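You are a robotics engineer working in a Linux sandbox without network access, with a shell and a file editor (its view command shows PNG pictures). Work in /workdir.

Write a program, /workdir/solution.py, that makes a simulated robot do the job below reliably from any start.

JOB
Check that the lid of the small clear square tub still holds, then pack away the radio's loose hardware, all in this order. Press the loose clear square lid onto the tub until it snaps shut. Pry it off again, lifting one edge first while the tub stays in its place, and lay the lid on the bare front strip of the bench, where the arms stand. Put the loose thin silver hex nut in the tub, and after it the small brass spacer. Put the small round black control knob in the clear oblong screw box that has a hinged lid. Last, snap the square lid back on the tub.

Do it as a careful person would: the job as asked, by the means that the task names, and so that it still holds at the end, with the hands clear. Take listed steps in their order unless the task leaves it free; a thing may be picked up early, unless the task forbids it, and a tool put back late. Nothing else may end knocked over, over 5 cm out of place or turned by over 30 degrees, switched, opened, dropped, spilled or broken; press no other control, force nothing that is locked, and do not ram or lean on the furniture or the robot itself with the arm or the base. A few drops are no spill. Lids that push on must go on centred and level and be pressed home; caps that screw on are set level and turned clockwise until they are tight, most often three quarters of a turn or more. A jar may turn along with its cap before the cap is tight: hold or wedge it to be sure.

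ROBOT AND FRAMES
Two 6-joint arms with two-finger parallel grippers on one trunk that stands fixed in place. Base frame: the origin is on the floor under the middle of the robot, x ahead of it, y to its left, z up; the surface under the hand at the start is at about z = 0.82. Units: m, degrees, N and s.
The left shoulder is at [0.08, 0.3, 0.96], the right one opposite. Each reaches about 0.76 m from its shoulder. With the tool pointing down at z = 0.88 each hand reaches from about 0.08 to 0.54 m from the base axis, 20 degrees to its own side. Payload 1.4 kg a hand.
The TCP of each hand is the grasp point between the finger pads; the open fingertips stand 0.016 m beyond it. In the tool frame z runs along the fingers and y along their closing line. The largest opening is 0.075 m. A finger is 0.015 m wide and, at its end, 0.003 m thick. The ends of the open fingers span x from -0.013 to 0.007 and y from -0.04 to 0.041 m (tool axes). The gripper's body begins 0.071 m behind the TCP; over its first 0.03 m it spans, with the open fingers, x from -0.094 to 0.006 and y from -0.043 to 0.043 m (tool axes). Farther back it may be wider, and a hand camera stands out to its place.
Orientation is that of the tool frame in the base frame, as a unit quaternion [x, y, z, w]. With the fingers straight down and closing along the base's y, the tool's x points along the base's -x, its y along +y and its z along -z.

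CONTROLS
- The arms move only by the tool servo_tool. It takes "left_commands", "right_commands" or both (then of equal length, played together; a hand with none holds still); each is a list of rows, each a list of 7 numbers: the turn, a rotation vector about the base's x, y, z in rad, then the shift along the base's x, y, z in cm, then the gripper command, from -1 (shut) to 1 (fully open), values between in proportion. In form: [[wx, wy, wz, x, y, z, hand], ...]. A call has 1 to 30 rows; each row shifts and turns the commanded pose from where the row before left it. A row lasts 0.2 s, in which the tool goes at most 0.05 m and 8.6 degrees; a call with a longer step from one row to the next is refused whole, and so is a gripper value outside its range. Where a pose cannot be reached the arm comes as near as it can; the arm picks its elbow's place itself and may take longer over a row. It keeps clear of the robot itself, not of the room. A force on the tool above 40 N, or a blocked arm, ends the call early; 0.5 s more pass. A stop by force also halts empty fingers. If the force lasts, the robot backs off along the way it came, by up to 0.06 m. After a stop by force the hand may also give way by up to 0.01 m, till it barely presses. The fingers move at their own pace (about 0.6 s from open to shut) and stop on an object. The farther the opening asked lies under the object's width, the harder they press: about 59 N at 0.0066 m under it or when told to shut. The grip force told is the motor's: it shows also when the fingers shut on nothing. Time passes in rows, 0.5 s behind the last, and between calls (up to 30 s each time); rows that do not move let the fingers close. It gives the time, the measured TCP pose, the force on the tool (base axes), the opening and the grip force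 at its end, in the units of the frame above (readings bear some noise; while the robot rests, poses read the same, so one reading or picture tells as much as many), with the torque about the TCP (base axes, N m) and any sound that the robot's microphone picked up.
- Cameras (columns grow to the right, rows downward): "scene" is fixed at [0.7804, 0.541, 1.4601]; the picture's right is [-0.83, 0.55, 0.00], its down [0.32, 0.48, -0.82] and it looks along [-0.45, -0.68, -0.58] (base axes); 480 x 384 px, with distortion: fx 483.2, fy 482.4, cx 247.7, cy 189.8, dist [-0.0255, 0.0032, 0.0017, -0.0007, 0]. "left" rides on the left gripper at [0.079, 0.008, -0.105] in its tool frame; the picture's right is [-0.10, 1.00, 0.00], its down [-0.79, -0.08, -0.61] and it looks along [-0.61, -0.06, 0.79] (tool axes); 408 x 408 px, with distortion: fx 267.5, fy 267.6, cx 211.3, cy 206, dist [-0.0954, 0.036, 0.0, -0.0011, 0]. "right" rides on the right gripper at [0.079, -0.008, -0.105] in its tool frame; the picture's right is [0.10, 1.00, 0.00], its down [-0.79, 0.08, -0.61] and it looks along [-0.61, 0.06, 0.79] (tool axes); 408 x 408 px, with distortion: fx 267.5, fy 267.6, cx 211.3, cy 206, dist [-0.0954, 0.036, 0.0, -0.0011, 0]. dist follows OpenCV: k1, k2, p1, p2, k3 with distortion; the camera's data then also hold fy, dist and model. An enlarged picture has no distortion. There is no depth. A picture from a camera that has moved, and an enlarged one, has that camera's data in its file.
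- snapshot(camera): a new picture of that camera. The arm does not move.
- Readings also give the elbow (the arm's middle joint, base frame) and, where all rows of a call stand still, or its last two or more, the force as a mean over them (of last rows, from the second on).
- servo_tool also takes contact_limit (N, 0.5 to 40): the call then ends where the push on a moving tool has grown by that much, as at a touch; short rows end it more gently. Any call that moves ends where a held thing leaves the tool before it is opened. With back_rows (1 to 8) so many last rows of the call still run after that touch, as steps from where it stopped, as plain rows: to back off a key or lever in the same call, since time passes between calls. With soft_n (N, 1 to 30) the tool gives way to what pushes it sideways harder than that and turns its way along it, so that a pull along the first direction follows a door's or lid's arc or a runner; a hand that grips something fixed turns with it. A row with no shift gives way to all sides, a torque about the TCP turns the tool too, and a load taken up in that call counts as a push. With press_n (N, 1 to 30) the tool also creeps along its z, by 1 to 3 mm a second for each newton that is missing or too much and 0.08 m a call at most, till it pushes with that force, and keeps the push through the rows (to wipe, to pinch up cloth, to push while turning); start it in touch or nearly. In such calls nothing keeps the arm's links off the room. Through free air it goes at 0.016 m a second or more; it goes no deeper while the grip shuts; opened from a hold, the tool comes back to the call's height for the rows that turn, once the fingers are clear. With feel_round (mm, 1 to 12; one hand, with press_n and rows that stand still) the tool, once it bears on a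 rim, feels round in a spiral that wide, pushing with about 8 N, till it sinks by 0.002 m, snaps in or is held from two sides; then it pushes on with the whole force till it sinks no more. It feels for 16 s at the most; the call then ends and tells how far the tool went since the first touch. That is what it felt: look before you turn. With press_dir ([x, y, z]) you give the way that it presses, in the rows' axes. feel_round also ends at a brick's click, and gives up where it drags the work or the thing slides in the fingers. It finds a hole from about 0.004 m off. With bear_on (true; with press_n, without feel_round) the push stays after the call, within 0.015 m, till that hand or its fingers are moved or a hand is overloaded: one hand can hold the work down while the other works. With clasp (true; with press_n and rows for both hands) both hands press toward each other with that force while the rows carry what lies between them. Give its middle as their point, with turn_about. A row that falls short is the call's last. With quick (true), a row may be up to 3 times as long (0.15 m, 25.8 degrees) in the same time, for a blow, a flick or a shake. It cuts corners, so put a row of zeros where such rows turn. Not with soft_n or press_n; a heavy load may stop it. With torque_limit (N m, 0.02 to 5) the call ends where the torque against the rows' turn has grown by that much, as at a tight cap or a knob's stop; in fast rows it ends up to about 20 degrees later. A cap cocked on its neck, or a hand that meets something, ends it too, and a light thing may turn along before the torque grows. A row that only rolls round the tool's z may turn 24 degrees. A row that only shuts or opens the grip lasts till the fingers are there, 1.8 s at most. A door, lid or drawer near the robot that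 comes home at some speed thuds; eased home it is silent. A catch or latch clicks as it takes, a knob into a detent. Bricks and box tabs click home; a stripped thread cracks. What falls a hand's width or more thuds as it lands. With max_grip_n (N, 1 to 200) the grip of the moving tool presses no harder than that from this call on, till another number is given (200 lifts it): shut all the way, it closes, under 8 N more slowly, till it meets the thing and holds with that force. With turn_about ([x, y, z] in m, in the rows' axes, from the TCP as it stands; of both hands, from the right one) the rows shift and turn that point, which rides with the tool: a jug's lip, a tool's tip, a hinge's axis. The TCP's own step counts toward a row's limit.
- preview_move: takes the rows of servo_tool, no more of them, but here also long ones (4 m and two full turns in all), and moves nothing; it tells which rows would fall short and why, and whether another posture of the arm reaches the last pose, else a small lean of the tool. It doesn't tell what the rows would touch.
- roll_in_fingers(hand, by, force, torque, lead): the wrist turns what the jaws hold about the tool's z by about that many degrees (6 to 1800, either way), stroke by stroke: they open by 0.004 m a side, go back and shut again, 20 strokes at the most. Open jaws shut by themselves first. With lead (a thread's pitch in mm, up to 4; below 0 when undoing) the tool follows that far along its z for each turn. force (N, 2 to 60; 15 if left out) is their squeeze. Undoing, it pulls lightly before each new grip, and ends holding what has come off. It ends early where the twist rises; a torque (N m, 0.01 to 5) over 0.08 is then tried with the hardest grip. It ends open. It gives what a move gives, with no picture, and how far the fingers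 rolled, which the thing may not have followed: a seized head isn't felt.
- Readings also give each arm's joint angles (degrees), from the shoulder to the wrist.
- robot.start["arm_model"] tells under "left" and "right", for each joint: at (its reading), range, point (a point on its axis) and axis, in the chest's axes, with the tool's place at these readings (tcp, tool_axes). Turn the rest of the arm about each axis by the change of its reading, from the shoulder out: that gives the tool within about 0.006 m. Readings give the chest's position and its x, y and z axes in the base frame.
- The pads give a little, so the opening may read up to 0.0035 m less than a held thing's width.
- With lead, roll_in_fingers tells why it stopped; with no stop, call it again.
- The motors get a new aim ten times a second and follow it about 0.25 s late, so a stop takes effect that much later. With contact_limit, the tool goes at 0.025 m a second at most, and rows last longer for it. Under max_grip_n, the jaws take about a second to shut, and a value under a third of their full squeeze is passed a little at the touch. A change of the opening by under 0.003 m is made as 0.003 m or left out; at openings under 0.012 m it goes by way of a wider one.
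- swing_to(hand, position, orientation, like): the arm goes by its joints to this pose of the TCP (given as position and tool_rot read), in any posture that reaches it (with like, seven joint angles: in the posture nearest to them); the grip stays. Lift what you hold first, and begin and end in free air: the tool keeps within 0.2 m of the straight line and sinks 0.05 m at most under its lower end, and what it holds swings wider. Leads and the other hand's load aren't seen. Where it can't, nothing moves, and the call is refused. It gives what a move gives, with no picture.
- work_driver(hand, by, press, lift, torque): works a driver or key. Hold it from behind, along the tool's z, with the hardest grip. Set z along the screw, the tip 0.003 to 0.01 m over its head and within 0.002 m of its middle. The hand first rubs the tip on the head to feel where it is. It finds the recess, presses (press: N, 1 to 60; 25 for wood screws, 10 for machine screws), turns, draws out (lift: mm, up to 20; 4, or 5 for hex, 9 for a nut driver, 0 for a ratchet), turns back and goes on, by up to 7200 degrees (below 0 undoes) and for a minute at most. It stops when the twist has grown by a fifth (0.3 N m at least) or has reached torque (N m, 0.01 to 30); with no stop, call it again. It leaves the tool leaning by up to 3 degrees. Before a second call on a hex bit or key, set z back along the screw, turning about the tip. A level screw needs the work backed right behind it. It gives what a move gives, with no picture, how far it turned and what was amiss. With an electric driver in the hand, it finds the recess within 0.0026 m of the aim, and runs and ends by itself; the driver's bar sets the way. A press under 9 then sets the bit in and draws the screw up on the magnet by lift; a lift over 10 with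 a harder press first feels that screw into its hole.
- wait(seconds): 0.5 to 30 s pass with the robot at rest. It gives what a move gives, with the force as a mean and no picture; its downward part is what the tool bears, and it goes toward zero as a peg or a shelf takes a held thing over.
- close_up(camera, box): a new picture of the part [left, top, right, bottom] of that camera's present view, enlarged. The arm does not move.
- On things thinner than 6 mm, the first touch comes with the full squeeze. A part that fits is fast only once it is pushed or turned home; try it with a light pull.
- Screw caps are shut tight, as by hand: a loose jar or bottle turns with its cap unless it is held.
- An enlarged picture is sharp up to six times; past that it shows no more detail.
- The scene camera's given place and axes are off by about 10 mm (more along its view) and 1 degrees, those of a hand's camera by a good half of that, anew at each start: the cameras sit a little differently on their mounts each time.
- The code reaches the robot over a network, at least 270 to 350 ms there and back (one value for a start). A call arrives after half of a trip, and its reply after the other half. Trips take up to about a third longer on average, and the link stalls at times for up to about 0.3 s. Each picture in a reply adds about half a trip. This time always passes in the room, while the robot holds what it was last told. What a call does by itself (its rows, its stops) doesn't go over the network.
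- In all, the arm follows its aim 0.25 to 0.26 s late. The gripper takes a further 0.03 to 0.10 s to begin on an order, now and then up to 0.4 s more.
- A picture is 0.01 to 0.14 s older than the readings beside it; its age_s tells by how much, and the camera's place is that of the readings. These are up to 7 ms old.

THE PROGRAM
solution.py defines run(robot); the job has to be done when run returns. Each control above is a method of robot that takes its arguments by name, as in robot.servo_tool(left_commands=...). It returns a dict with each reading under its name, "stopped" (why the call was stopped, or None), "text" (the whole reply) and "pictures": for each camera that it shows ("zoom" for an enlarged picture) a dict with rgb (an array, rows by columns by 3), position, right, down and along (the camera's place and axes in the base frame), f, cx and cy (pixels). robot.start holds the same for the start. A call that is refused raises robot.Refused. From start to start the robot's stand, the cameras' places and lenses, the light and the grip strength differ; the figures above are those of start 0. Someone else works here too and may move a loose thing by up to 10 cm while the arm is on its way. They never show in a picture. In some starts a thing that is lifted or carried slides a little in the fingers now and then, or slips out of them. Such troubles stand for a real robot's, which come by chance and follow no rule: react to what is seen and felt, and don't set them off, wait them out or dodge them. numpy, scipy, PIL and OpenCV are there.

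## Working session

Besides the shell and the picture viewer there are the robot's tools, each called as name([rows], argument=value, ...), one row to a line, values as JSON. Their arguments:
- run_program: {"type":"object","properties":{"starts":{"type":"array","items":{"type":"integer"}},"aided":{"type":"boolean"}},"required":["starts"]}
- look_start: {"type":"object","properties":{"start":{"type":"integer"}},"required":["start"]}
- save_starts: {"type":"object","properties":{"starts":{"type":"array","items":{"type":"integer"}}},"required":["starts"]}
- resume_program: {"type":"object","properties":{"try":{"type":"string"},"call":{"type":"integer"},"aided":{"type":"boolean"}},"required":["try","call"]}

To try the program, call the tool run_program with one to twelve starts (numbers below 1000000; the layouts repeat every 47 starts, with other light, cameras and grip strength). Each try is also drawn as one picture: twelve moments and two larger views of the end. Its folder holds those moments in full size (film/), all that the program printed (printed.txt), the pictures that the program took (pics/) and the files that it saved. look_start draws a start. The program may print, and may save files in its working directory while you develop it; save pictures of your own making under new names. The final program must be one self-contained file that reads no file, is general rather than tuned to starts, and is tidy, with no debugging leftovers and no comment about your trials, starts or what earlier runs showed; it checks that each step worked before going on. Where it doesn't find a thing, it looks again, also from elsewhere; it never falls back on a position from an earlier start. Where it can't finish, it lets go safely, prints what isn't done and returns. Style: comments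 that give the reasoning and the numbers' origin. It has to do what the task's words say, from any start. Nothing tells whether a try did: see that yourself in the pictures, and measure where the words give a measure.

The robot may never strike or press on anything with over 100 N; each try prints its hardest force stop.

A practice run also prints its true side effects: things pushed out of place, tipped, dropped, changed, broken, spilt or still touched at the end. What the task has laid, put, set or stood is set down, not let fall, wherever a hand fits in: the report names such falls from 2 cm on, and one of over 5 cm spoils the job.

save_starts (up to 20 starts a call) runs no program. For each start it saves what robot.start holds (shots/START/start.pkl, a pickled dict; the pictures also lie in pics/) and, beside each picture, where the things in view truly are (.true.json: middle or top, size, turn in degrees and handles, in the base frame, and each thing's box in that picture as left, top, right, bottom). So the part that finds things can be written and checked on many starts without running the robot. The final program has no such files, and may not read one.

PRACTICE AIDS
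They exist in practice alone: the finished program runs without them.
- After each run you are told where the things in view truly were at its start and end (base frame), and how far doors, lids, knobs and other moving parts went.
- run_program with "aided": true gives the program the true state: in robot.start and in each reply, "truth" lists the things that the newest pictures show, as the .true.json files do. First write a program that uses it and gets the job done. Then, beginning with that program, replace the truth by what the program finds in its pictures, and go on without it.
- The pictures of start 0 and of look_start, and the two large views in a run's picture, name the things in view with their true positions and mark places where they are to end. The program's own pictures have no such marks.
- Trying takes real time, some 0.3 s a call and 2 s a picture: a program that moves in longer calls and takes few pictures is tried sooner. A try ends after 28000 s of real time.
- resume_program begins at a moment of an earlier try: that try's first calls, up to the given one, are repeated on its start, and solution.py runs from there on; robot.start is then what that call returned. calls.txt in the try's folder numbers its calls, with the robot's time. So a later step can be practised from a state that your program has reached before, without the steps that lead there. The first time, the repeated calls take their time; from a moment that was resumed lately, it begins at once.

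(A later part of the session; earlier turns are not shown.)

run_program(starts=[26,32,28,34], aided=true)

```text
start 26: the program ran to its end; ended at 648 s after 325 calls; force stops 0; side effects: none; picture: runs/039_start26/film.png
truly, at the start (base frame, m): clear nut tub middle [0.42, -0.09, 0.832], turned -90.0 degrees; thin hex nut middle [0.445, -0.27, 0.821], turned -90.0 degrees; brass spacer middle [0.465, 0.03, 0.823], turned -90.0 degrees; spare control knob middle [0.54, 0.09, 0.827], turned -90.0 degrees; clear screw box middle [0.723, -0.064, 0.834], turned -72.0 degrees; black AA cell middle [0.555, 0.36, 0.829], turned 2.0 degrees; blue cell tray middle [0.555, 0.41, 0.827], turned -90.0 degrees; tester's sliding jaw middle [0.584, 0.236, 0.842], slid to -0.0 (shut 0.0, open 0.006); cell tester middle [0.599, 0.27, 0.833], turned -90.0 degrees; battery pack middle [0.605, -0.257, 0.829], turned -89.0 degrees; back cover middle [0.61, -0.266, 0.824], turned -89.0 degrees; green AA cell middle [0.555, 0.46, 0.829], turned -2.0 degrees; clear tub lid middle [0.35, 0.03, 0.822], turned -90.0 degrees; precision screwdriver middle [0.685, -0.366, 0.825], turned -131.0 degrees; open radio middle [0.61, -0.094, 0.845], turned -90.0 degrees; small hex driver middle [0.693, -0.422, 0.826], turned -154.0 degrees
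truly, at the end (base frame, m): clear nut tub middle [0.473, -0.112, 0.832], turned -97.0 degrees; thin hex nut middle [0.455, -0.119, 0.822], turned 56.0 degrees; brass spacer middle [0.478, -0.109, 0.824], turned -96.0 degrees; spare control knob middle [0.721, -0.051, 0.83], turned -69.0 degrees; clear screw box middle [0.723, -0.063, 0.834], turned -72.0 degrees; clear tub lid middle [0.473, -0.112, 0.843], turned 173.0 degrees; battery pack middle [0.605, -0.257, 0.829], turned -89.0 degrees; back cover middle [0.61, -0.266, 0.824], turned -89.0 degrees; green filter board middle [0.6, -0.58, 0.826], turned -82.0 degrees; precision screwdriver middle [0.685, -0.366, 0.825], turned -131.0 degrees; small hex driver middle [0.693, -0.422, 0.826], turned -154.0 degrees; open radio middle [0.61, -0.094, 0.845], turned -90.0 degrees; steel dish middle [0.55, -0.685, 0.834], turned -90.0 degrees; silicone work mat middle [0.668, -0.158, 0.822], turned -87.0 degrees; silver hex key middle [0.703, -0.207, 0.822], turned 71.0 degrees; dark hex key middle [0.704, -0.23, 0.822], turned -122.0 degrees
truly, parts that move: tester's sliding jaw slides from 0 (shut) to 6 (open) mm: -0 at the start, -0 to -0 on the way, -0 at the end; clear screw box lid turns from 0 (shut) to 175 (open) degrees: 95 at the start, 95 to 95 on the way, 95 at the end; scale's tare key slides from 0 (shut) to 2 (open) mm: -0 at the start, -0 to -0 on the way, -0 at the end
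Trouble while trying to put the nut in the tub: forced slip.
Trouble while trying to put the nut in the tub: stopped in row 22 (right hand): the held thing left the tool; the commanded pose is now the measured one.
Trouble while trying to put the knob in the screw box: forced slip.
Trouble while trying to snap the lid back on the tub: forced slip.
#325 647s ALL DONE real 822

start 32: the program ran to its end; ended at 713 s after 354 calls; force stops 0; side effects: none; picture: runs/039_start32/film.png
truly, at the start (base frame, m): clear nut tub middle [0.42, -0.04, 0.832], turned -90.0 degrees; thin hex nut middle [0.445, -0.22, 0.821], turned -90.0 degrees; brass spacer middle [0.465, 0.08, 0.823], turned -90.0 degrees; spare control knob middle [0.54, 0.14, 0.827], turned -90.0 degrees; clear screw box middle [0.723, -0.014, 0.834], turned -72.0 degrees; tester's sliding jaw middle [0.584, 0.286, 0.842], slid to -0.0 (shut 0.0, open 0.006); cell tester middle [0.599, 0.32, 0.833], turned -90.0 degrees; clear tub lid middle [0.35, 0.08, 0.822], turned -90.0 degrees; battery pack middle [0.605, -0.207, 0.829], turned -89.0 degrees; blue cell tray middle [0.555, 0.46, 0.827], turned -90.0 degrees; back cover middle [0.61, -0.216, 0.824], turned -89.0 degrees; red AA cell middle [0.555, 0.47, 0.829], turned 2.0 degrees; blue AA cell middle [0.555, 0.49, 0.829], turned 0.0 degrees; green AA cell middle [0.555, 0.51, 0.829], turned -2.0 degrees; precision screwdriver middle [0.685, -0.316, 0.825], turned -131.0 degrees; small hex driver middle [0.693, -0.372, 0.826], turned -154.0 degrees
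truly, at the end (base frame, m): clear nut tub middle [0.429, -0.046, 0.832], turned -93.0 degrees; thin hex nut middle [0.415, -0.049, 0.822], turned -122.0 degrees; brass spacer middle [0.431, -0.039, 0.824], turned -17.0 degrees; spare control knob middle [0.731, -0.008, 0.83], turned -147.0 degrees; clear screw box middle [0.723, -0.014, 0.834], turned -72.0 degrees; tester's sliding jaw middle [0.584, 0.286, 0.842], slid to -0.0 (shut 0.0, open 0.006); cell tester middle [0.599, 0.32, 0.833], turned -90.0 degrees; clear tub lid middle [0.429, -0.046, 0.843], turned -3.0 degrees; battery pack middle [0.605, -0.207, 0.829], turned -89.0 degrees; back cover middle [0.61, -0.216, 0.824], turned -89.0 degrees; green filter board middle [0.6, -0.53, 0.826], turned -82.0 degrees; steel dish middle [0.55, -0.635, 0.834], turned -90.0 degrees; small hex driver middle [0.693, -0.372, 0.826], turned -154.0 degrees; precision screwdriver middle [0.685, -0.316, 0.825], turned -131.0 degrees
truly, parts that move: tester's sliding jaw slides from 0 (shut) to 6 (open) mm: -0 at the start, -0 to -0 on the way, -0 at the end; clear screw box lid turns from 0 (shut) to 175 (open) degrees: 95 at the start, 95 to 95 on the way, 95 at the end
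Trouble while trying to snap the lid on the tub: forced slip.
Trouble while trying to pry the lid off and lay it on the front strip: forced slip.
Trouble while trying to put the spacer in the tub: forced slip.
Trouble while trying to put the knob in the screw box: forced slip.
Trouble while trying to snap the lid back on the tub: forced slip.
#354 713s ALL DONE real 856

start 28: the program ran to its end; ended at 702 s after 362 calls; force stops 0; side effects: none; picture: runs/039_start28/film.png
truly, at the start (base frame, m): clear nut tub middle [0.47, -0.04, 0.832], turned -90.0 degrees; thin hex nut middle [0.495, -0.22, 0.821], turned -90.0 degrees; brass spacer middle [0.515, 0.08, 0.823], turned -90.0 degrees; spare control knob middle [0.59, 0.14, 0.827], turned -90.0 degrees; clear screw box middle [0.773, -0.014, 0.834], turned -72.0 degrees; clear tub lid middle [0.4, 0.08, 0.822], turned -90.0 degrees; tester's sliding jaw middle [0.634, 0.286, 0.842], slid to -0.0 (shut 0.0, open 0.006); black AA cell middle [0.605, 0.41, 0.829], turned 2.0 degrees; purple AA cell middle [0.605, 0.43, 0.829], turned 0.0 degrees; cell tester middle [0.649, 0.32, 0.833], turned -90.0 degrees; orange AA cell middle [0.605, 0.45, 0.829], turned -2.0 degrees; blue cell tray middle [0.605, 0.46, 0.827], turned -90.0 degrees; red AA cell middle [0.605, 0.47, 0.829], turned 2.0 degrees; battery pack middle [0.655, -0.207, 0.829], turned -89.0 degrees; back cover middle [0.66, -0.216, 0.824], turned -89.0 degrees; blue AA cell middle [0.605, 0.49, 0.829], turned 0.0 degrees
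truly, at the end (base frame, m): clear nut tub middle [0.441, 0.009, 0.832], turned -98.0 degrees; thin hex nut middle [0.442, -0.006, 0.822], turned -39.0 degrees; brass spacer middle [0.431, 0.011, 0.824], turned -99.0 degrees; spare control knob middle [0.774, -0.041, 0.831], turned -119.0 degrees; clear screw box middle [0.773, -0.014, 0.834], turned -71.0 degrees; black AA cell middle [0.605, 0.41, 0.829], turned 2.0 degrees; purple AA cell middle [0.605, 0.43, 0.829], turned 0.0 degrees; orange AA cell middle [0.605, 0.45, 0.829], turned -2.0 degrees; blue cell tray middle [0.605, 0.46, 0.827], turned -90.0 degrees; red AA cell middle [0.605, 0.47, 0.829], turned 2.0 degrees; blue AA cell middle [0.605, 0.49, 0.829], turned 0.0 degrees; tester's sliding jaw middle [0.634, 0.286, 0.842], slid to -0.0 (shut 0.0, open 0.006); green AA cell middle [0.605, 0.51, 0.829], turned -2.0 degrees; cell tester middle [0.649, 0.32, 0.833], turned -90.0 degrees; clear tub lid middle [0.441, 0.009, 0.843], turned 172.0 degrees; battery pack middle [0.655, -0.207, 0.829], turned -89.0 degrees
truly, parts that move: tester's sliding jaw slides from 0 (shut) to 6 (open) mm: -0 at the start, -0 to -0 on the way, -0 at the end; clear screw box lid turns from 0 (shut) to 175 (open) degrees: 95 at the start, 95 to 95 on the way, 95 at the end
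Trouble while trying to snap the lid on the tub: forced slip.
Trouble while trying to put the nut in the tub: forced slip.
Trouble while trying to put the knob in the screw box: forced slip.
Trouble while trying to snap the lid back on the tub: forced slip.
#362 702s ALL DONE real 835

start 34: the program ran to its end; ended at 885 s after 494 calls; force stops 0; side effects: none; picture: runs/039_start34/film.png
truly, at the start (base frame, m): clear nut tub middle [0.42, -0.04, 0.832], turned -90.0 degrees; brass spacer middle [0.465, 0.08, 0.823], turned -90.0 degrees; spare control knob middle [0.54, 0.14, 0.827], turned -90.0 degrees; clear screw box middle [0.723, -0.014, 0.834], turned -72.0 degrees; tester's sliding jaw middle [0.584, 0.286, 0.842], slid to -0.0 (shut 0.0, open 0.006); cell tester middle [0.599, 0.32, 0.833], turned -90.0 degrees; clear tub lid middle [0.35, 0.08, 0.822], turned -90.0 degrees; battery pack middle [0.605, -0.207, 0.829], turned -89.0 degrees; blue cell tray middle [0.555, 0.46, 0.827], turned -90.0 degrees; back cover middle [0.61, -0.216, 0.824], turned -89.0 degrees; red AA cell middle [0.555, 0.47, 0.829], turned 2.0 degrees; precision screwdriver middle [0.685, -0.316, 0.825], turned -131.0 degrees; small hex driver middle [0.693, -0.372, 0.826], turned -154.0 degrees; green filter board middle [0.6, -0.53, 0.826], turned -82.0 degrees; open radio middle [0.61, -0.044, 0.845], turned -90.0 degrees; silicone work mat middle [0.668, -0.108, 0.822], turned -87.0 degrees
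truly, at the end (base frame, m): clear nut tub middle [0.419, -0.038, 0.832], turned -93.0 degrees; thin hex nut middle [0.408, -0.041, 0.822], turned -123.0 degrees; brass spacer middle [0.42, -0.055, 0.824], turned 3.0 degrees; spare control knob middle [0.721, -0.026, 0.832], turned 146.0 degrees; clear screw box middle [0.723, -0.014, 0.834], turned -72.0 degrees; tester's sliding jaw middle [0.584, 0.286, 0.842], slid to -0.0 (shut 0.0, open 0.006); cell tester middle [0.599, 0.32, 0.833], turned -90.0 degrees; clear tub lid middle [0.419, -0.038, 0.843], turned -3.0 degrees; battery pack middle [0.605, -0.207, 0.829], turned -89.0 degrees; back cover middle [0.61, -0.216, 0.824], turned -89.0 degrees; green filter board middle [0.6, -0.53, 0.826], turned -82.0 degrees; steel dish middle [0.55, -0.635, 0.834], turned -90.0 degrees; small hex driver middle [0.693, -0.372, 0.826], turned -154.0 degrees; precision screwdriver middle [0.685, -0.316, 0.825], turned -131.0 degrees
truly, parts that move: tester's sliding jaw slides from 0 (shut) to 6 (open) mm: -0 at the start, -0 to -0 on the way, -0 at the end; scale's tare key slides from 0 (shut) to 2 (open) mm: -0 at the start, -0 to -0 on the way, -0 at the end; clear screw box lid turns from 0 (shut) to 175 (open) degrees: 95 at the start, 95 to 95 on the way, 95 at the end
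Trouble while trying to snap the lid on the tub: forced slip.
Trouble while trying to pry the lid off and lay it on the front strip: forced slip.
Trouble while trying to put the spacer in the tub: forced slip.
Trouble while trying to put the knob in the screw box: forced slip.
Trouble while trying to snap the lid back on the tub: forced slip.
Trouble while trying to snap the lid back on the tub: the lid does not snap on.
#494 885s ALL DONE real 1086
```

```bash
cd /workdir; for s in 26 28; do echo == $s; grep -E "see (shut )?tub|FORCED|STEP|Trouble" runs/039_start$s/log.txt | sed -E 's/ rise[-0-9.]+//; s/ z\[.*//' | cut -c1-130 | awk '/STEP 3/{f=1} f' | head -24; done
```

```text
== 26
#127 240s === STEP 3 put the nut in the tub real 323
   #145 276s FORCED SLIP nut r [ 430.9 -124.9  880.7] h5 l10 tip44.0 [true [ 455. -158.  821.] y-70.0 t0
Trouble while trying to put the nut in the tub: forced slip.
   #153 290s see tub NO 0.19 [445.4 -56.5 844. ] y-6.4 [true [ 476. -110.  832.] y-97.0 t0
   #153 290s see tub NO 0.49 [ 467.5 -109.3  844. ] y82.7 [true [ 476. -110.  832.] y-97.0 t0
   #154 290s see tub ok 1.00 [ 468.1 -109.5  844. ] y82.7 [true [ 476. -110.  832.] y-97.0 t0
   #157 298s see tub ok 0.99 [ 467.8 -109.6  844. ] y82.8 [true [ 476. -110.  832.] y-97.0 t0
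Trouble while trying to put the nut in the tub: stopped in row 22 (right hand): the held thing left the tool; the commanded pose i
   #181 351s see tub ok 1.00 [ 467.9 -109.5  844. ] y82.8 [true [ 476. -110.  832.] y-97.0 t0
#183 351s === STEP 4 put the spacer in the tub real 450
   #199 387s see tub ok 0.89 [ 467.9 -109.7  844. ] y82.8 [true [ 476. -110.  832.] y-97.0 t0
   #208 400s see tub ok 0.99 [ 467.8 -109.7  844. ] y82.8 [true [ 476. -110.  832.] y-97.0 t0
#210 400s === STEP 5 put the knob in the screw box real 520
   #227 451s FORCED SLIP knob l [583.9  50.6 883.7] h-22 l38 tip47.4 [true [639.  37. 827.] y-112.0 t0
Trouble while trying to put the knob in the screw box: forced slip.
#268 554s === STEP 6 snap the lid back on the tub real 710
   #283 580s FORCED SLIP lid r [ 447.2 -120.4  888.7] h83 l25 tip51.7 [true [ 456. -120.  845.] y-96.0 t7
Trouble while trying to snap the lid back on the tub: forced slip.
   #305 617s see tub ok 0.80 [ 467.4 -109.4  844. ] y82.6 [true [ 476. -110.  832.] y-97.0 t0
   #322 640s see shut tub ok 1.00 [ 464.5 -110.9  845.2] y82.4 [true [ 473. -112.  843.] y173.0 t0
== 28
#166 296s === STEP 3 put the nut in the tub real 362
   #185 337s FORCED SLIP nut r [489.9 -82.6 880.3] h7 l18 tip43.2 [true [491. -84. 821.] y-113.0 t0
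Trouble while trying to put the nut in the tub: forced slip.
   #193 352s see tub NO 0.00 [426.4 -82.2 844. ] y88.0 [true [443.  10. 832.] y-98.0 t0
   #193 352s see tub NO 0.53 [443.1  10.6 844. ] y81.6 [true [443.  10. 832.] y-98.0 t0
   #194 352s see tub NO 0.18 [343.3 -71.4 844. ] y11.7 [true [443.  10. 832.] y-98.0 t0
   #196 360s see tub ok 1.00 [443.4  10.6 844. ] y81.8 [true [443.  10. 832.] y-98.0 t0
   #200 368s see tub ok 1.00 [443.   10.6 844. ] y81.8 [true [443.  10. 832.] y-98.0 t0
   #218 403s see tub ok 1.00 [443.2  10.7 844. ] y81.8 [true [443.  10. 832.] y-98.0 t0
   #226 415s see tub ok 0.96 [443.2  10.5 844. ] y81.8 [true [443.  10. 832.] y-98.0 t0
#228 415s === STEP 4 put the spacer in the tub real 492
   #245 453s see tub ok 1.00 [443.7  10.7 844. ] y81.7 [true [443.  10. 832.] y-98.0 t0
   #253 464s see tub ok 1.00 [443.2  10.9 844. ] y81.7 [true [443.  10. 832.] y-98.0 t0
#255 464s === STEP 5 put the knob in the screw box real 559
   #270 512s FORCED SLIP knob l [605.3 124.1 881.7] h-7 l39 tip45.5 [true [614. 126. 829.] y-94.0 t90
Trouble while trying to put the knob in the screw box: forced slip.
#300 597s === STEP 6 snap the lid back on the tub real 721
   #318 625s FORCED SLIP lid r [444.9   4.5 888. ] h83 l25 tip51.0 [true [447.   7. 846.] y-98.0 t5
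Trouble while trying to snap the lid back on the tub: forced slip.
   #343 671s see tub ok 0.78 [442.8  11.3 844. ] y81.8 [true [443.  10. 832.] y-98.0 t0
   #359 693s see shut tub ok 0.84 [440.5  10.1 845.2] y82.1 [true [441.   9. 843.] y172.0 t0
```

```bash
cd /workdir && awk '/STEP 6/,0' runs/039_start34/log.txt | grep -E "FORCED|see |grip 0|lid in|LID|settle|Trouble|HEARD|STOP" | sed -E 's/ rise[-0-9.]+//' | cut -c1-170 | head -48
```

```text
   #300 604s see lid ok 1.00 [ 336.3 -161.2  824.5] y74.1 [true [ 334. -156.  822.] y-106.0 t0 z[0.82, 0.824]]
   #304 611s settle r True [-0.1 -0.7 -0.6] [ 0.1  0.2 -0. ]
   #306 614s grip 0 gap 62.0 r [ 336.1 -164.1  836.7] h74 l25 tip-0.4 F [-1.  -0.4  6.6]
   #310 623s grip 0 gap 0.0 r [404.7 -73.4 888. ] h84 l25 tip51.0 F [-1.6 -1.7 -0.2]
   #311 623s FORCED SLIP lid r [404.7 -73.4 888. ] h84 l25 tip51.0 [true [402. -81. 837.] y-102.0 t29 z[0.82, 0.855]]
Trouble while trying to snap the lid back on the tub: forced slip.
   #319 637s see lid NO 0.68 [404.5 -84.6 838.3] y-10.0 [true [402. -81. 837.] y-102.0 t29 z[0.82, 0.855]]
   #319 637s see lid NO 0.35 [400.9 -85.9 824.5] y85.3 [true [402. -81. 837.] y-102.0 t29 z[0.82, 0.855]]
   #320 637s see lid NO 0.00 [415.  -63.2 824.5] y88.1 [true [402. -81. 837.] y-102.0 t29 z[0.82, 0.855]]
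   #322 645s see lid ok 0.84 [406.3 -78.2 845.1] y-9.8 [true [402. -81. 837.] y-102.0 t29 z[0.82, 0.855]]
   #326 653s see lid ok 0.95 [402.9 -85.6 841.8] y-12.0 [true [402. -81. 837.] y-102.0 t29 z[0.82, 0.855]]
   #331 663s settle r True [ 0.1 -0.7 -1.5] [-0.   0.1 -0.1]
   #333 666s grip 0 gap 62.0 r [398.6 -88.6 851.3] h-12 l37 tip16.4 F [ 0.1 -0.7  3.4]
   #337 672s see tub ok 0.82 [423.7 -45.4 844. ] y88.1 [true [422. -40. 832.] y-92.0 t0 z[0.82, 0.844]]
   #340 675s lid in hand moved [0.6 0.3 3.2] [-2.8 -1.7 -0. ] est [422.4 -42.9 851.5] [true [421. -38. 854.] y-1.0 t3 z[0.85, 0.859]]
   #349 687s settle r True [-0.3 -0.1 -0. ] [-0.1 -0.2 -0.2]
   #354 693s settle r True [-0.2 -0.5 -0.2] [-0.  -0.1  0.1]
   #365 707s see tub ok 0.90 [423.5 -45.1 844. ] y88.1 [true [422. -40. 832.] y-92.0 t0 z[0.82, 0.844]]
   #368 710s lid in hand moved [-0.5 -0.  -0.3] [-0.2 -4.   0.4] est [421.4 -43.7 855.7] [true [420. -39. 859.] y-2.0 t3 z[0.855, 0.863]]
   #371 716s settle r True [-0.4 -0.2  0.9] [-0.3  0.   0.1]
   #373 718s settle r True [-0.  -0.2  0.4] [-0.1  0.1 -0.2]
   #384 732s see tub ok 0.88 [422.8 -44.9 844. ] y87.4 [true [421. -40. 832.] y-93.0 t0 z[0.82, 0.844]]
   #387 735s lid in hand moved [-0.2 -0.1 -0.5] [ 0.2 -3.9  0.3] est [422.3 -45.5 856.1] [true [421. -41. 859.] y-2.0 t4 z[0.854, 0.863]]
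   #398 750s settle r True [ 0.1 -0.2 -0.3] [ 0.1 -0.2 -0.1]
   #406 758s settle r True [0.4 0.1 0.7] [ 0.3 -0.3 -0.1]
Trouble while trying to snap the lid back on the tub: the lid does not snap on.
   #427 794s see lid ok 0.95 [336.4  39.5 824.5] y86.6 [true [334.  44. 822.] y-3.0 t0 z[0.82, 0.824]]
   #434 805s settle l True [ 0.2 -0.2 -1.2] [-0.1 -0.1  0.1]
   #436 808s grip 0 gap 62.0 l [337.3  42.1 836.6] h-94 l25 tip-0.4 F [1.5 1.  6. ]
   #440 812s see tub ok 0.92 [422.  -44.9 844. ] y87.0 [true [420. -40. 832.] y-93.0 t0 z[0.82, 0.844]]
   #443 816s lid in hand moved [-0.4 -0.1 -0.3] [ 0.6 -0.4 -0.1] est [422.1 -45.6 853.4] [true [420. -41. 856.] y-3.0 t1 z[0.853, 0.859]]
   #446 821s settle l True [ 0.2  0.5 -0.6] [ 0.  -0.   0.3]
   #453 828s settle l True [ 0.4 -0.4  0.9] [-0.2 -0.4  0.1]
   #464 842s see tub ok 0.85 [421.  -44.8 844. ] y87.3 [true [419. -40. 832.] y-93.0 t0 z[0.82, 0.844]]
   #468 847s lid in hand moved [ 0.1  0.  -0.2] [-0.6  0.1 -0.4] est [419.1 -44.4 854.3] [true [417. -40. 857.] y-3.0 t1 z[0.854, 0.86]]
   #471 852s settle l True [0.  0.2 0.9] [ 0. -0.  0.]
   #482 864s settle l True [-0.3 -0.2 -0.9] [0.1 0.2 0. ]
   #485 869s HEARD snap
   #491 876s see shut tub ok 0.95 [421.2 -42.8 845.2] y86.8 [true [419. -38. 843.] y-3.0 t0 z[0.841, 0.845]]
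```

```bash
cd /workdir && ls && wc -l src/* && cat mk.sh
```

```text
__pycache__
base0.py
dev
m0.png
m1.png
mk.sh
o9.txt
pics
runs
shots
solution.py
src
start0
tab.py
  211 src/10_views.py
  356 src/20_arms.py
  143 src/30_things.py
  163 src/31_parts.py
  101 src/35_room.py
  646 src/40_job.py
 1620 total
#!/bin/bash
# mk.sh [dev settings]  -> dev build;   mk.sh final -> clean build
cd /workdir
if [ "$1" = final ]; then cat src/[0-4]*.py > solution.py; else cat src/[0-4]*.py dev/log.py > solution.py; echo "$1" >> solution.py; fi
python3 -m py_compile solution.py
```

```bash
cd /workdir && cat src/0* src/10_views.py
```

```text
from contextlib import suppress
from itertools import product

import cv2
import numpy as np
from scipy import ndimage
from scipy.optimize import differential_evolution, least_squares
from scipy.spatial.transform import Rotation

BENCH = 0.82                 # height of the bench top; the map is built on this plane
UP = np.array([0.0, 0.0, 1.0])


class Failed(Exception):
    """A step cannot be finished; the message says why."""


def turn(vector):
    return Rotation.from_rotvec(vector).as_matrix()


def turn_between(a, b):
    """The rotation vector, in base axes, that takes orientation a to b."""
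    return Rotation.from_matrix(b @ a.T).as_rotvec()


def about(axis, degrees):
    return Rotation.from_euler(axis, degrees, degrees=True).as_matrix()


def tool_axes(yaw=0.0, lean=0.0):
    """Fingers down, then leaning `lean` degrees so that they point towards the heading `yaw`.
    The closing line stays level and across that heading."""
    return about("z", yaw) @ about("y", -lean) @ np.diag([-1.0, 1.0, -1.0])


def lean_of(R):
    return np.degrees(np.arccos(min(-R[2, 2], 1)))


def heading(vector):
    return np.degrees(np.arctan2(vector[1], vector[0]))


def nearest_angle(angle, wanted, period):
    """The angle equal to `angle` modulo `period` that lies nearest to `wanted`."""
    return wanted + (angle - wanted + period / 2) % period - period / 2


def evolve(cost, bounds, **options):
    """A global search; `cost` takes many candidates at once, one in each column."""
    return differential_evolution(cost, bounds, vectorized=True, updating="deferred", polish=False, **options)


def blur(image, sigma):
    return cv2.GaussianBlur(image, (0, 0), sigma)


# ------------------------------------------------------------------ pictures

class View:
    """A picture with its camera: axes R (right, down, along as columns) and place t."""

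    def __init__(self, picture, pose=None):
        self.rgb = picture["rgb"].astype(np.float32)
        self.gray = self.rgb.mean(axis=2)
        self.K = np.array([[picture["f"], 0, picture["cx"]],
                           [0, picture.get("fy", picture["f"]), picture["cy"]], [0, 0, 1.0]])
        self.dist = np.array(picture.get("dist", np.zeros(5)), float)
        axes = np.c_[picture["right"], picture["down"], picture["along"]]
        self.told = Rotation.from_matrix(axes).as_matrix(), np.array(picture["position"], float)
        self.R, self.t = pose or self.told

    def project(self, points):
        local = (points - self.t) @ self.R
        depth = np.maximum(local[..., 2], 1e-3)
        # The lens model holds only inside the picture; the clip keeps far points outside of it.
        x, y = np.clip(local[..., 0] / depth, -2, 2), np.clip(local[..., 1] / depth, -2, 2)
        k1, k2, p1, p2, _ = self.dist
        r2 = x * x + y * y
        radial = 1 + k1 * r2 + k2 * r2 * r2
        u = x * radial + 2 * p1 * x * y + p2 * (r2 + 2 * x * x)
        v = y * radial + 2 * p2 * x * y + p1 * (r2 + 2 * y * y)
        return np.stack([u * self.K[0, 0] + self.K[0, 2], v * self.K[1, 1] + self.K[1, 2]], -1)

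    def sample(self, image, points):
        """Values of an image of this view at a 2-D array of points in space; 0 outside."""
        uv = self.project(points).astype(np.float32)
        return cv2.remap(image, uv[..., 0], uv[..., 1], cv2.INTER_LINEAR)

    def ground(self, z=BENCH):
        """Where the middle of the view meets the plane z. For a hand camera, whose lower half
        the gripper fills, the middle of the upper half."""
        ray = self.R @ np.linalg.solve(self.K, [self.gray.shape[1] / 2, self.gray.shape[0] * 0.35, 1])
        return self.t + ray * (z - self.t[2]) / min(ray[2], -0.2)


def level_grid(centre, half, step):
    """Points of a level square patch about `centre`: columns run along x, rows along y."""
    ticks = np.arange(-half, half + step / 2, step)
    x, y = np.meshgrid(ticks, ticks)
    return np.stack([x, y, np.zeros_like(x)], -1) + centre


def meet_bench(R, t, rays):
    """Where camera rays meet the bench; R and t may be one pose or one for each ray."""
    world = np.einsum("...ij,...j->...i", R, rays)
    return t[..., :2] + world[:, :2] * (BENCH - t[..., 2:]) / world[:, 2:]


class Speckle:
    """The bench's speckle in one view, as SIFT features of its top-down projection."""
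    STEP = 0.0005            # about the hand cameras' pixel on the bench

    def __init__(self, view):
        self.view = view
        grid = level_grid(view.ground(), 0.16, self.STEP)
        top = view.sample(view.gray, grid)
        # Equalise the contrast, and leave out the dark gripper and what lies outside the picture.
        lit = (top > 0.45 * np.percentile(top[top > 0], 80)).astype(np.uint8)
        detail = (top - blur(top, 5)) / (blur(top, 5) + 10)
        detail /= np.sqrt(blur(detail ** 2, 8)) + 0.01
        points, self.words = cv2.SIFT_create(3000, contrastThreshold=0.02).detectAndCompute(
            np.clip(128 + 40 * detail, 0, 255).astype(np.uint8), cv2.erode(lit, np.ones((15, 15))))
        pixels = np.array([p.pt for p in points]).reshape(-1, 2)
        self.rays = (grid[0, 0] + np.c_[pixels * self.STEP, np.zeros(len(pixels))] - view.t) @ view.R

    def places(self):
        return meet_bench(self.view.R, self.view.t, self.rays)

    def match(self, other):
        """Index pairs of the features that both views show and that lie in one plane."""
        none = np.zeros((0, 2), int)
        if min(len(self.rays), len(other.rays)) < 20:
            return none
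        here, there = self.places(), other.places()
        pairs = np.array([(a.queryIdx, a.trainIdx)
                          for a, b in cv2.BFMatcher().knnMatch(self.words, other.words, k=2)
                          if a.distance < 0.8 * b.distance], int).reshape(-1, 2)
        # 6 degrees of reading error at 0.3 m, in both views: more than that is a false match.
        pairs = pairs[np.linalg.norm(here[pairs[:, 0]] - there[pairs[:, 1]], axis=1) < 0.06]
        if len(pairs) < 20:
            return none
        _, fits = cv2.findHomography(here[pairs[:, 0]] * 1e3, there[pairs[:, 1]] * 1e3, cv2.RANSAC, 0.6)
        return pairs[fits.ravel() > 0] if fits is not None and fits.sum() >= 20 else none


class BenchMap:
    """Speckle features of the bench in a few views whose poses agree with each other.

    The joint readings are off by millimetres and degrees. Any later picture that shows some of the
    same speckle gives its camera's true pose over the bench to a few tenths of a millimetre."""

    def __init__(self):
        self.frames = []
        self.shared = None                           # places on the bench that two views have shown

    def build(self, views):
        """Adjust the views' poses until each speckle lies at one place, seen from all of them."""
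        frames = [Speckle(view) for view in views]
        links = [(i, j, a.match(b)[::4]) for i, a in enumerate(frames) for j, b in enumerate(frames[:i])
                 if np.linalg.norm(a.view.ground() - b.view.ground()) < 0.25]
        links = [link for link in links if len(link[2])]
        if not links:
            raise Failed("the hand cameras show no bench texture to measure against")
        first = np.concatenate([np.full(len(m), i) for i, _, m in links])
        second = np.concatenate([np.full(len(m), j) for _, j, m in links])
        rays1 = np.concatenate([frames[i].rays[m[:, 0]] for i, _, m in links])
        rays2 = np.concatenate([frames[j].rays[m[:, 1]] for _, j, m in links])
        R0, t0 = np.array([v.R for v in views]), np.array([v.t for v in views])

        def poses(x):
            x = x.reshape(-1, 6)
            return turn(x[:, :3]) @ R0, t0 + x[:, 3:]

        def misfit(x):
            R, t = poses(x)
            apart = meet_bench(R[first], t[first], rays1) - meet_bench(R[second], t[second], rays2)
            # As an angle (1 mrad is a quarter pixel), so that a smaller map is no better fit.
            apart /= (t[first, 2:] + t[second, 2:]) / 2 - BENCH
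            return np.r_[apart.ravel() / 0.001, (x.reshape(-1, 6) / np.repeat([0.1, 0.01], 3)).ravel()]

        x = least_squares(misfit, np.zeros(6 * len(views)), x_scale="jac").x
        x = least_squares(misfit, x, x_scale="jac", loss="soft_l1", f_scale=2).x
        for view, R, t in zip(views, *poses(x)):
            view.R, view.t = R, t
        self.frames = [frames[i] for i in sorted({*first, *second})]
        self.shared = np.concatenate([frames[i].places()[m[:, 0]] for i, _, m in links])

    def rescale(self, factor, about_point):
        for frame in self.frames:
            frame.view.t = about_point + (frame.view.t - about_point) * factor

    def locate(self, view):
        """Correct the view's pose by the speckle that it shows. Tells whether that worked."""
        if not self.frames:
            return False
        new = Speckle(view)
        rays, places = [], []
        for frame in sorted(self.frames, key=lambda f: np.linalg.norm(f.view.ground() - view.ground()))[:3]:
            pairs = new.match(frame)
            rays.append(new.rays[pairs[:, 0]])
            places.append(frame.places()[pairs[:, 1]])
        rays, places = np.concatenate(rays), np.concatenate(places)
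        # A small or narrow patch of speckle leaves the camera's tilt open.
        if len(rays) < 40 or np.sqrt(np.linalg.eigvalsh(np.cov(places.T))[0]) < 0.008:
            return False
        x = least_squares(lambda x: (meet_bench(turn(x[:3]) @ view.R, view.t + x[3:], rays) - places).ravel(),
                          np.zeros(6), x_scale="jac", loss="soft_l1", f_scale=0.0003).x
        view.R, view.t = turn(x[:3]) @ view.R, view.t + x[3:]
        return Truecat: 'src/0*': No such file or directory
```

```bash
cd /workdir && cat src/20_arms.py
```

```text
# ------------------------------------------------------------------ arms

OPEN = 0.075                 # the largest opening
TIP = 0.016                  # the fingertips stand this far beyond the TCP ...
TIP_HALF = 0.006             # ... and end in an edge that runs this far to either side along the tool's x
# How far friction keeps each joint behind its command: the median over many moves.
DEAD_BAND = np.radians([0.22, 0.58, 0.4, 0.3, 0.3, 0.25])
STIFFNESS = np.array([80, 80, 80, 10, 10, 10.0])     # N m/rad, from pressing on the bench
SHOULDER = np.eye(6)[1]
BEND = np.array([0, -0.5, 1, -0.5, 0, 0])            # bends the elbow and draws the hand straight in


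def ramp(change, count):
    return np.linspace(0, change, count + 1)[1:]


def damped_solve(jacobian, step):
    return np.linalg.solve(jacobian.T @ jacobian + 1e-6 * np.eye(6), jacobian.T @ step)


class Link:
    """The connection to the robot, with its newest readings and what it has heard."""

    def __init__(self, robot):
        self.robot, self.readings, self.heard = robot, robot.start, ""

    def call(self, name, **arguments):
        reply = getattr(self.robot, name)(**arguments)
        if "left_position" in reply:
            self.readings = reply
        self.heard += str(reply.get("heard", "")) + " "
        return reply


class Kinematics:
    """One arm's chain as robot.start describes it. Angles are in rad."""

    def __init__(self, model, chest):
        self.used = [i for i, axis in enumerate(model["axis"]) if any(axis)]
        self.at = np.radians(model["at"])[self.used]
        self.low, self.high = np.radians(model["range"])[self.used].T
        self.axes = np.array(model["axis"])[self.used]
        self.axes /= np.linalg.norm(self.axes, axis=1, keepdims=True)
        self.points = np.array(model["point"])[self.used] + chest
        self.tcp = np.array(model["tcp"]) + chest
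        self.tool = Rotation.from_matrix(np.transpose(model["tool_axes"])).as_matrix()
        # The elbow is straight at 14 degrees; beyond, the arm would fold the other way.
        self.low[2] = np.radians(15)

    def forward(self, q):
        """The TCP, the tool's axes, and the Jacobian (rows: shift, then turn)."""
        R, t, axes, points = np.eye(3), np.zeros(3), [], []
        for axis, point, step in zip(self.axes, self.points, turn(self.axes * (q - self.at)[:, None])):
            axes.append(R @ axis)
            points.append(R @ point + t)
            R, t = R @ step, t + R @ (point - step @ point)
        tcp = R @ self.tcp + t
        return tcp, R @ self.tool, np.c_[np.cross(axes, tcp - np.array(points)), axes].T

    def inverse(self, p, R, q=None):
        """Joint angles within the limits that give this pose, or None."""
        q = self.at if q is None else q
        for _ in range(60):
            here, axes, jacobian = self.forward(q)
            miss = np.r_[p - here, turn_between(axes, R)]
            if np.abs(miss).max() < 2e-5:
                return q
            step = damped_solve(jacobian, miss)
            q = np.clip(q + step / max(1, np.abs(step).max() / 0.3), self.low, self.high)
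        return None

    def many(self, postures):
        """The TCP and the tool's axes for each row of joint angles."""
        R, t = np.eye(3), np.zeros(3)
        for axis, point, angles in zip(self.axes, self.points, (postures - self.at).T):
            step = turn(axis * angles[:, None])
            R, t = R @ step, t + (R @ (point - step @ point)[..., None])[..., 0]
        return R @ self.tcp + t, R @ self.tool


def find_fingertip(view, side):
    """Where the outline of an open finger ends, on the plane of the tips. `view` is in tool axes."""
    step = 0.0001
    grid = level_grid(np.array([0.004, side * 0.039, TIP]), 0.018, step)
    patch = view.sample(view.gray, grid)
    dark, light = np.percentile(patch, 4), np.percentile(patch[:, 200:], 60)
    _, labels, stats, _ = cv2.connectedComponentsWithStats((blur(patch, 2) < (dark + light) / 2).astype(np.uint8))
    finger = labels == 1 + np.argmax(stats[1:, cv2.CC_STAT_AREA])
    end = np.flatnonzero(finger.sum(axis=0) >= 10)[-1]
    return grid[0, 0] + np.array([end, np.nonzero(finger[:, max(end - 20, 0):end + 1])[0].mean(), 0]) * step


class Arm:
    """One arm. All poses that go in and out are true ones over the bench map, not readings."""

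    def __init__(self, name, link, bench):
        self.name, self.link, self.bench = name, link, bench
        self.side = 1 if name == "left" else -1
        self.chain = Kinematics(link.readings["arm_model"][name], np.array(link.readings["chest position"]))
        self.opening, self.load = OPEN, None
        self.wound = np.zeros(6)                     # how far the joints are wound up to push
        self.slack = np.zeros(6)                     # command minus reading of each joint
        self.errors = []                             # (regressors, true minus read pose) at each picture
        self.weights, self.rest = np.zeros(15), np.zeros(6)
        p, R = self.read()
        told_R, told_t = View(link.readings["pictures"][name]).told
        self.camera = R.T @ told_R, R.T @ (told_t - p)   # in tool axes

    # ---- readings

    def reading(self, what):
        return np.array(self.link.readings[f"{self.name}_{what}"], float)

    def read(self):
        return self.reading("position"), Rotation.from_quat(self.reading("tool_rot")).as_matrix()

    def joints(self):
        """The joint angles; they are told to 0.1 degrees only, so the finer pose refines them."""
        told = np.radians(self.reading("joint angles"))[self.chain.used]
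        p, R = self.read()
        here, axes, jacobian = self.chain.forward(told)
        return told + damped_solve(jacobian, np.r_[p - here, turn_between(axes, R)])

    def gap(self):
        return float(self.reading("finger_gap"))

    def regressors(self, q):
        """How the true pose departs from the read one for: an offset in each joint, sag in the three
        that bear weight, a shift of the whole arm, and a turn of the hand. Scaled to likely sizes."""
        p, R, jacobian = self.chain.forward(q)
        weight_torque = np.r_[-UP, np.cross(R @ [-0.044, 0, -0.12], -UP)] @ jacobian
        return np.c_[jacobian * 0.03, (jacobian * weight_torque)[:, 1:4] * 0.05,
                     np.eye(6, 3) * 0.01, np.r_[np.zeros((3, 3)), R] * 0.01]

    def error(self, q):
        return self.regressors(q) @ self.weights + self.rest

    def pose(self):
        p, R = self.read()
        error = self.error(self.joints())
        return p + error[:3], turn(error[3:]) @ R

    def pose_at(self, q):
        p, R, _ = self.chain.forward(q)
        error = self.error(q)
        return p + error[:3], turn(error[3:]) @ R

    def posture(self, p, R):
        """The joint angles at which the tool truly has this pose, or None."""
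        q = self.joints()
        for _ in range(3):
            error = self.error(q)
            q = self.chain.inverse(p - error[:3], turn(-error[3:]) @ R, q)
            if q is None:
                break
        return q

    def room(self, p, R):
        """Degrees that the joint nearest to its end has left at this pose; -1 if out of reach."""
        q = self.posture(p, R)
        return -1 if q is None else np.degrees(np.minimum(q - self.chain.low, self.chain.high - q).min())

    # ---- pictures

    def snapshot(self):
        """A picture, posed by the readings as corrected so far."""
        p, R = self.pose()
        picture = self.link.call("snapshot", camera=self.name)["pictures"][self.name]
        return View(picture, (R @ self.camera[0], p + R @ self.camera[1]))

    def look(self):
        """A picture, posed by the bench map where that can be done; the arm learns from it."""
        view = self.snapshot()
        view.located = self.bench.locate(view)
        if view.located:
            self.learn(view, self.joints(), *self.read())
        return view

    def zoom(self, view, centre, radius):
        """An enlarged picture around a point, from where `view` was just taken."""
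        return zoom(self.link, self.name, view, centre, radius)

    def learn(self, view, q, read_p, read_R):
        """Refit the error model, and make it exact at the pose of this newest picture."""
        R = view.R @ self.camera[0].T
        error = np.r_[view.t - R @ self.camera[1] - read_p, turn_between(read_R, R)]
        self.errors.append((self.regressors(q), error))
        A, b = (np.concatenate([entry[k] / (POSE_NOISE[:, None] if k == 0 else POSE_NOISE)
                                for entry in self.errors]) for k in (0, 1))
        self.weights = np.linalg.solve(A.T @ A + np.eye(A.shape[1]), A.T @ b)
        self.rest = error - self.regressors(q) @ self.weights

    def calibrate_camera(self):
        """Find where the camera truly sits on the hand, from the open fingertips in its picture."""
        view = self.snapshot()
        view.R, view.t = R, t = self.camera
        close = self.zoom(view, np.array([0.004, 0, TIP]), 0.062)
        seen = (np.array([find_fingertip(close, side) for side in (-1, 1)]) - t) @ R
        # The outline ends at this corner of a finger: the mean over many mounts of the camera.
        corners = np.array([[0.0066, side * (self.gap() / 2 + 0.0018), 0.014] for side in (-1, 1)])

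        def misfit(x):
            local = (corners - t - x[3:]) @ turn(x[:3]) @ R
            return np.r_[(local[:, :2] / local[:, 2:] - seen[:, :2] / seen[:, 2:]).ravel() / 0.001,
                         x / np.repeat([0.006, 0.005], 3)]

        x = least_squares(misfit, np.zeros(6), x_scale=0.01).x
        self.camera = turn(x[:3]) @ R, t + x[3:]

    # ---- moves

    def rows(self, path):
        """The rows that take the joints' commands along a path, which counts from where they are now."""
        poses = list(zip(*self.chain.many(self.joints() + self.slack + np.r_[np.zeros((1, 6)), path])))
        grip = float(np.clip(2 * self.opening / OPEN - 1, -1, 1))
        return [[*map(float, turn_between(a[1], b[1])), *map(float, (b[0] - a[0]) * 100), grip]
                for a, b in zip(poses, poses[1:])]

    def take_up(self, ahead, share):
        """What each joint's command must gain before that joint starts to move towards `ahead`."""
        sign = np.sign(ahead) * (np.abs(ahead) > np.radians(0.05))
        return sign * np.clip(share * DEAD_BAND - sign * self.slack, 0, 3 * DEAD_BAND)

    def winding(self, force, point, torque=0):
        """The path that adds a force, acting at a point of the work, and a torque to what the arm exerts.

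        The joints are springs. A command straight into the work would push mostly sideways and bend
        the soft wrist, so each joint is wound up by just the torque that is needed of it."""
        jacobian = self.chain.forward(self.joints())[2]
        wind = np.r_[force, np.cross(point - self.pose()[0], force) + torque] @ jacobian / STIFFNESS
        wind += np.clip(self.take_up(wind, 0.6), -np.abs(wind), np.abs(wind))
        self.wound += wind
        return ramp(wind, 3)

    def unwinding(self):
        """The path that takes all pushes back."""
        wound, self.wound = self.wound, np.zeros(6)
        return ramp(-wound, 6)

    def drive(self, goal, pace=0.02, once=False):
        """Take all joints evenly to a posture; over 5 cm, the tool's way is straight to 1 mm.

        A move that ends 5 mm off is made once more, unless it is held up from below or `once` is set,
        as for one that may end in touch."""
        for _ in range(2):
            start = self.joints()
            ahead = goal - start
            tenths = np.array(self.rows(ramp(ahead, 10)))
            count = 10 * max(np.linalg.norm(tenths[:, :3], axis=1).max() / 4,
                             np.linalg.norm(tenths[:, 3:6], axis=1).max() / 100) / pace
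            play({self: np.linspace(0, ahead, int(count) + 2) + self.take_up(ahead, 1.0)})
            if once:
                return
            # The slack is only reckoned, never read. A joint that has slid freely trails its command
            # by about the dead band, which keeps the reckoning from drifting.
            slid = np.sign(ahead) * (self.joints() - start) > np.radians(0.5)
            self.slack = np.clip(self.slack, -2 * DEAD_BAND, 2 * DEAD_BAND)
            self.slack += slid * (np.sign(ahead) * DEAD_BAND - self.slack) / 2
            left = self.chain.forward(goal)[0] - self.read()[0]
            if np.linalg.norm(left) < max(0.005, -1.4 * left[2]):
                return

    def reach(self, p, R):
        goal = self.posture(p, R)
        if goal is None:
            raise Failed(f"the {self.name} arm cannot reach {np.round(p, 3)}")
        return goal

    def reach_towards(self, p, R):
        """For looking: the posture for this pose, drawn in by up to 0.1 m if the arm would be stretched."""
        inward = (self.chain.points[0] - p) * [1, 1, 0]
        for back in np.arange(0, 0.1, 0.02):
            goal = self.posture(p + inward * back / np.linalg.norm(inward), R)
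            if goal is not None and goal[2] > np.radians(30):
                return goal
        return self.reach(p + inward * 0.1 / np.linalg.norm(inward), R)

    def move(self, p, R, **options):
        self.drive(self.reach(p, R), **options)

    def raised(self, q, rise):
        """The posture that has the tool so much higher; at the end of reach, by the shoulder alone."""
        p, R, jacobian = self.chain.forward(q)
        higher = self.chain.inverse(p + UP * rise, R, q)
        return q + SHOULDER * rise / jacobian[2, 1] if higher is None else higher

    def miss(self, p, R):
        here, axes = self.pose()
        return np.r_[p - here, turn_between(axes, R)]

    def settle(self, p, R, flat=0.0005, high=0.0015, degrees=0.5, tries=12):
        """Creep up on a nearby pose until within the tolerances; tells whether it got there.

        The joints stick and slip by a few tenths of a degree, at random, so this takes small steps
        that leave alone what is good enough already, and stops at the first good reading."""
        tolerance = np.r_[flat, flat, high, np.full(3, np.radians(degrees))]
        for _ in range(tries):
            miss = self.miss(p, R) / tolerance
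            if np.abs(miss).max() < 1:
                return True
            jacobian = self.chain.forward(self.joints())[2]
            # Slack that friction does not explain means that the hand bears on something.
            if np.linalg.norm(jacobian[:3] @ (self.slack - np.clip(self.slack, -DEAD_BAND, DEAD_BAND))) > 0.012:
                break
            scaled = jacobian / tolerance[:, None]
            # Joints with much friction are spared, and steps fall 30 % short: a slip overshoots.
            ahead = 0.7 * np.linalg.solve(scaled.T @ scaled + np.diag((DEAD_BAND / 4.4e-5) ** 2), scaled.T @ miss)
            play({self: [ahead + self.take_up(ahead, 0.6)]})
        return np.abs(self.miss(p, R) / tolerance).max() < 1

    def sink(self, goal):
        """Lower the outstretched arm to a posture's height, by the shoulder, steering by the first joint.

        Out here friction holds the shoulder back by a degree, which is 12 mm at the hand, so it is only
        ever moved on. With 3 degrees of slack, the hand bears on something."""
        for _ in range(10):
            miss = self.pose_at(goal)[0] - self.pose()[0]
            if miss[2] > -0.003 or self.slack[1] > np.radians(3):
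                return
            ahead = np.r_[np.linalg.lstsq(self.chain.forward(self.joints())[2][:3, :2], miss, rcond=None)[0], np.zeros(4)]
            play({self: ramp(ahead * 0.6 + self.take_up(ahead, 0.6), 3)})

    def grip(self, opening, **options):
        self.opening = opening
        play({self: np.zeros((2, 6))}, **options)


def play(paths, **options):
    """Send the path of one arm, or of both together, and keep account of each joint's slack."""
    commands = {arm: arm.joints() + arm.slack + path[-1] for arm, path in paths.items()}
    rows = {f"{arm.name}_commands": arm.rows(path) for arm, path in paths.items()}
    link, count = next((arm.link, len(path)) for arm, path in paths.items())
    for first in range(0, count, 30):
        stopped = link.call("servo_tool", **{key: rows[key][first:first + 30] for key in rows}, **options)["stopped"]
        if stopped:                                  # the command is then set to the reading
            for arm in paths:
                arm.slack, arm.wound = np.zeros(6), np.zeros(6)
            raise Failed(stopped)
    for arm, command in commands.items():
        arm.slack = command - arm.joints()


POSE_NOISE = np.repeat([0.0005, 0.003], 3)       # what play in the joints leaves unexplained: m, rad


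def zoom(link, camera, view, centre, radius):
    """An enlarged picture of the ball about `centre`, posed as `view`, the camera's present one."""
    height, width = view.gray.shape
    u, v = view.project(centre)
    half = np.clip(view.K[0, 0] * radius / ((centre - view.t) @ view.R[:, 2]), height / 12, height / 2 - 1)
    wide = half * width / height
    u, v = np.clip(u, wide, width - 1 - wide), np.clip(v, half, height - 1 - half)
    box = [int(u - wide), int(v - half), int(u + wide), int(v + half)]
    return View(link.call("close_up", camera=camera, box=box)["pictures"]["zoom"], (view.R, view.t))
```

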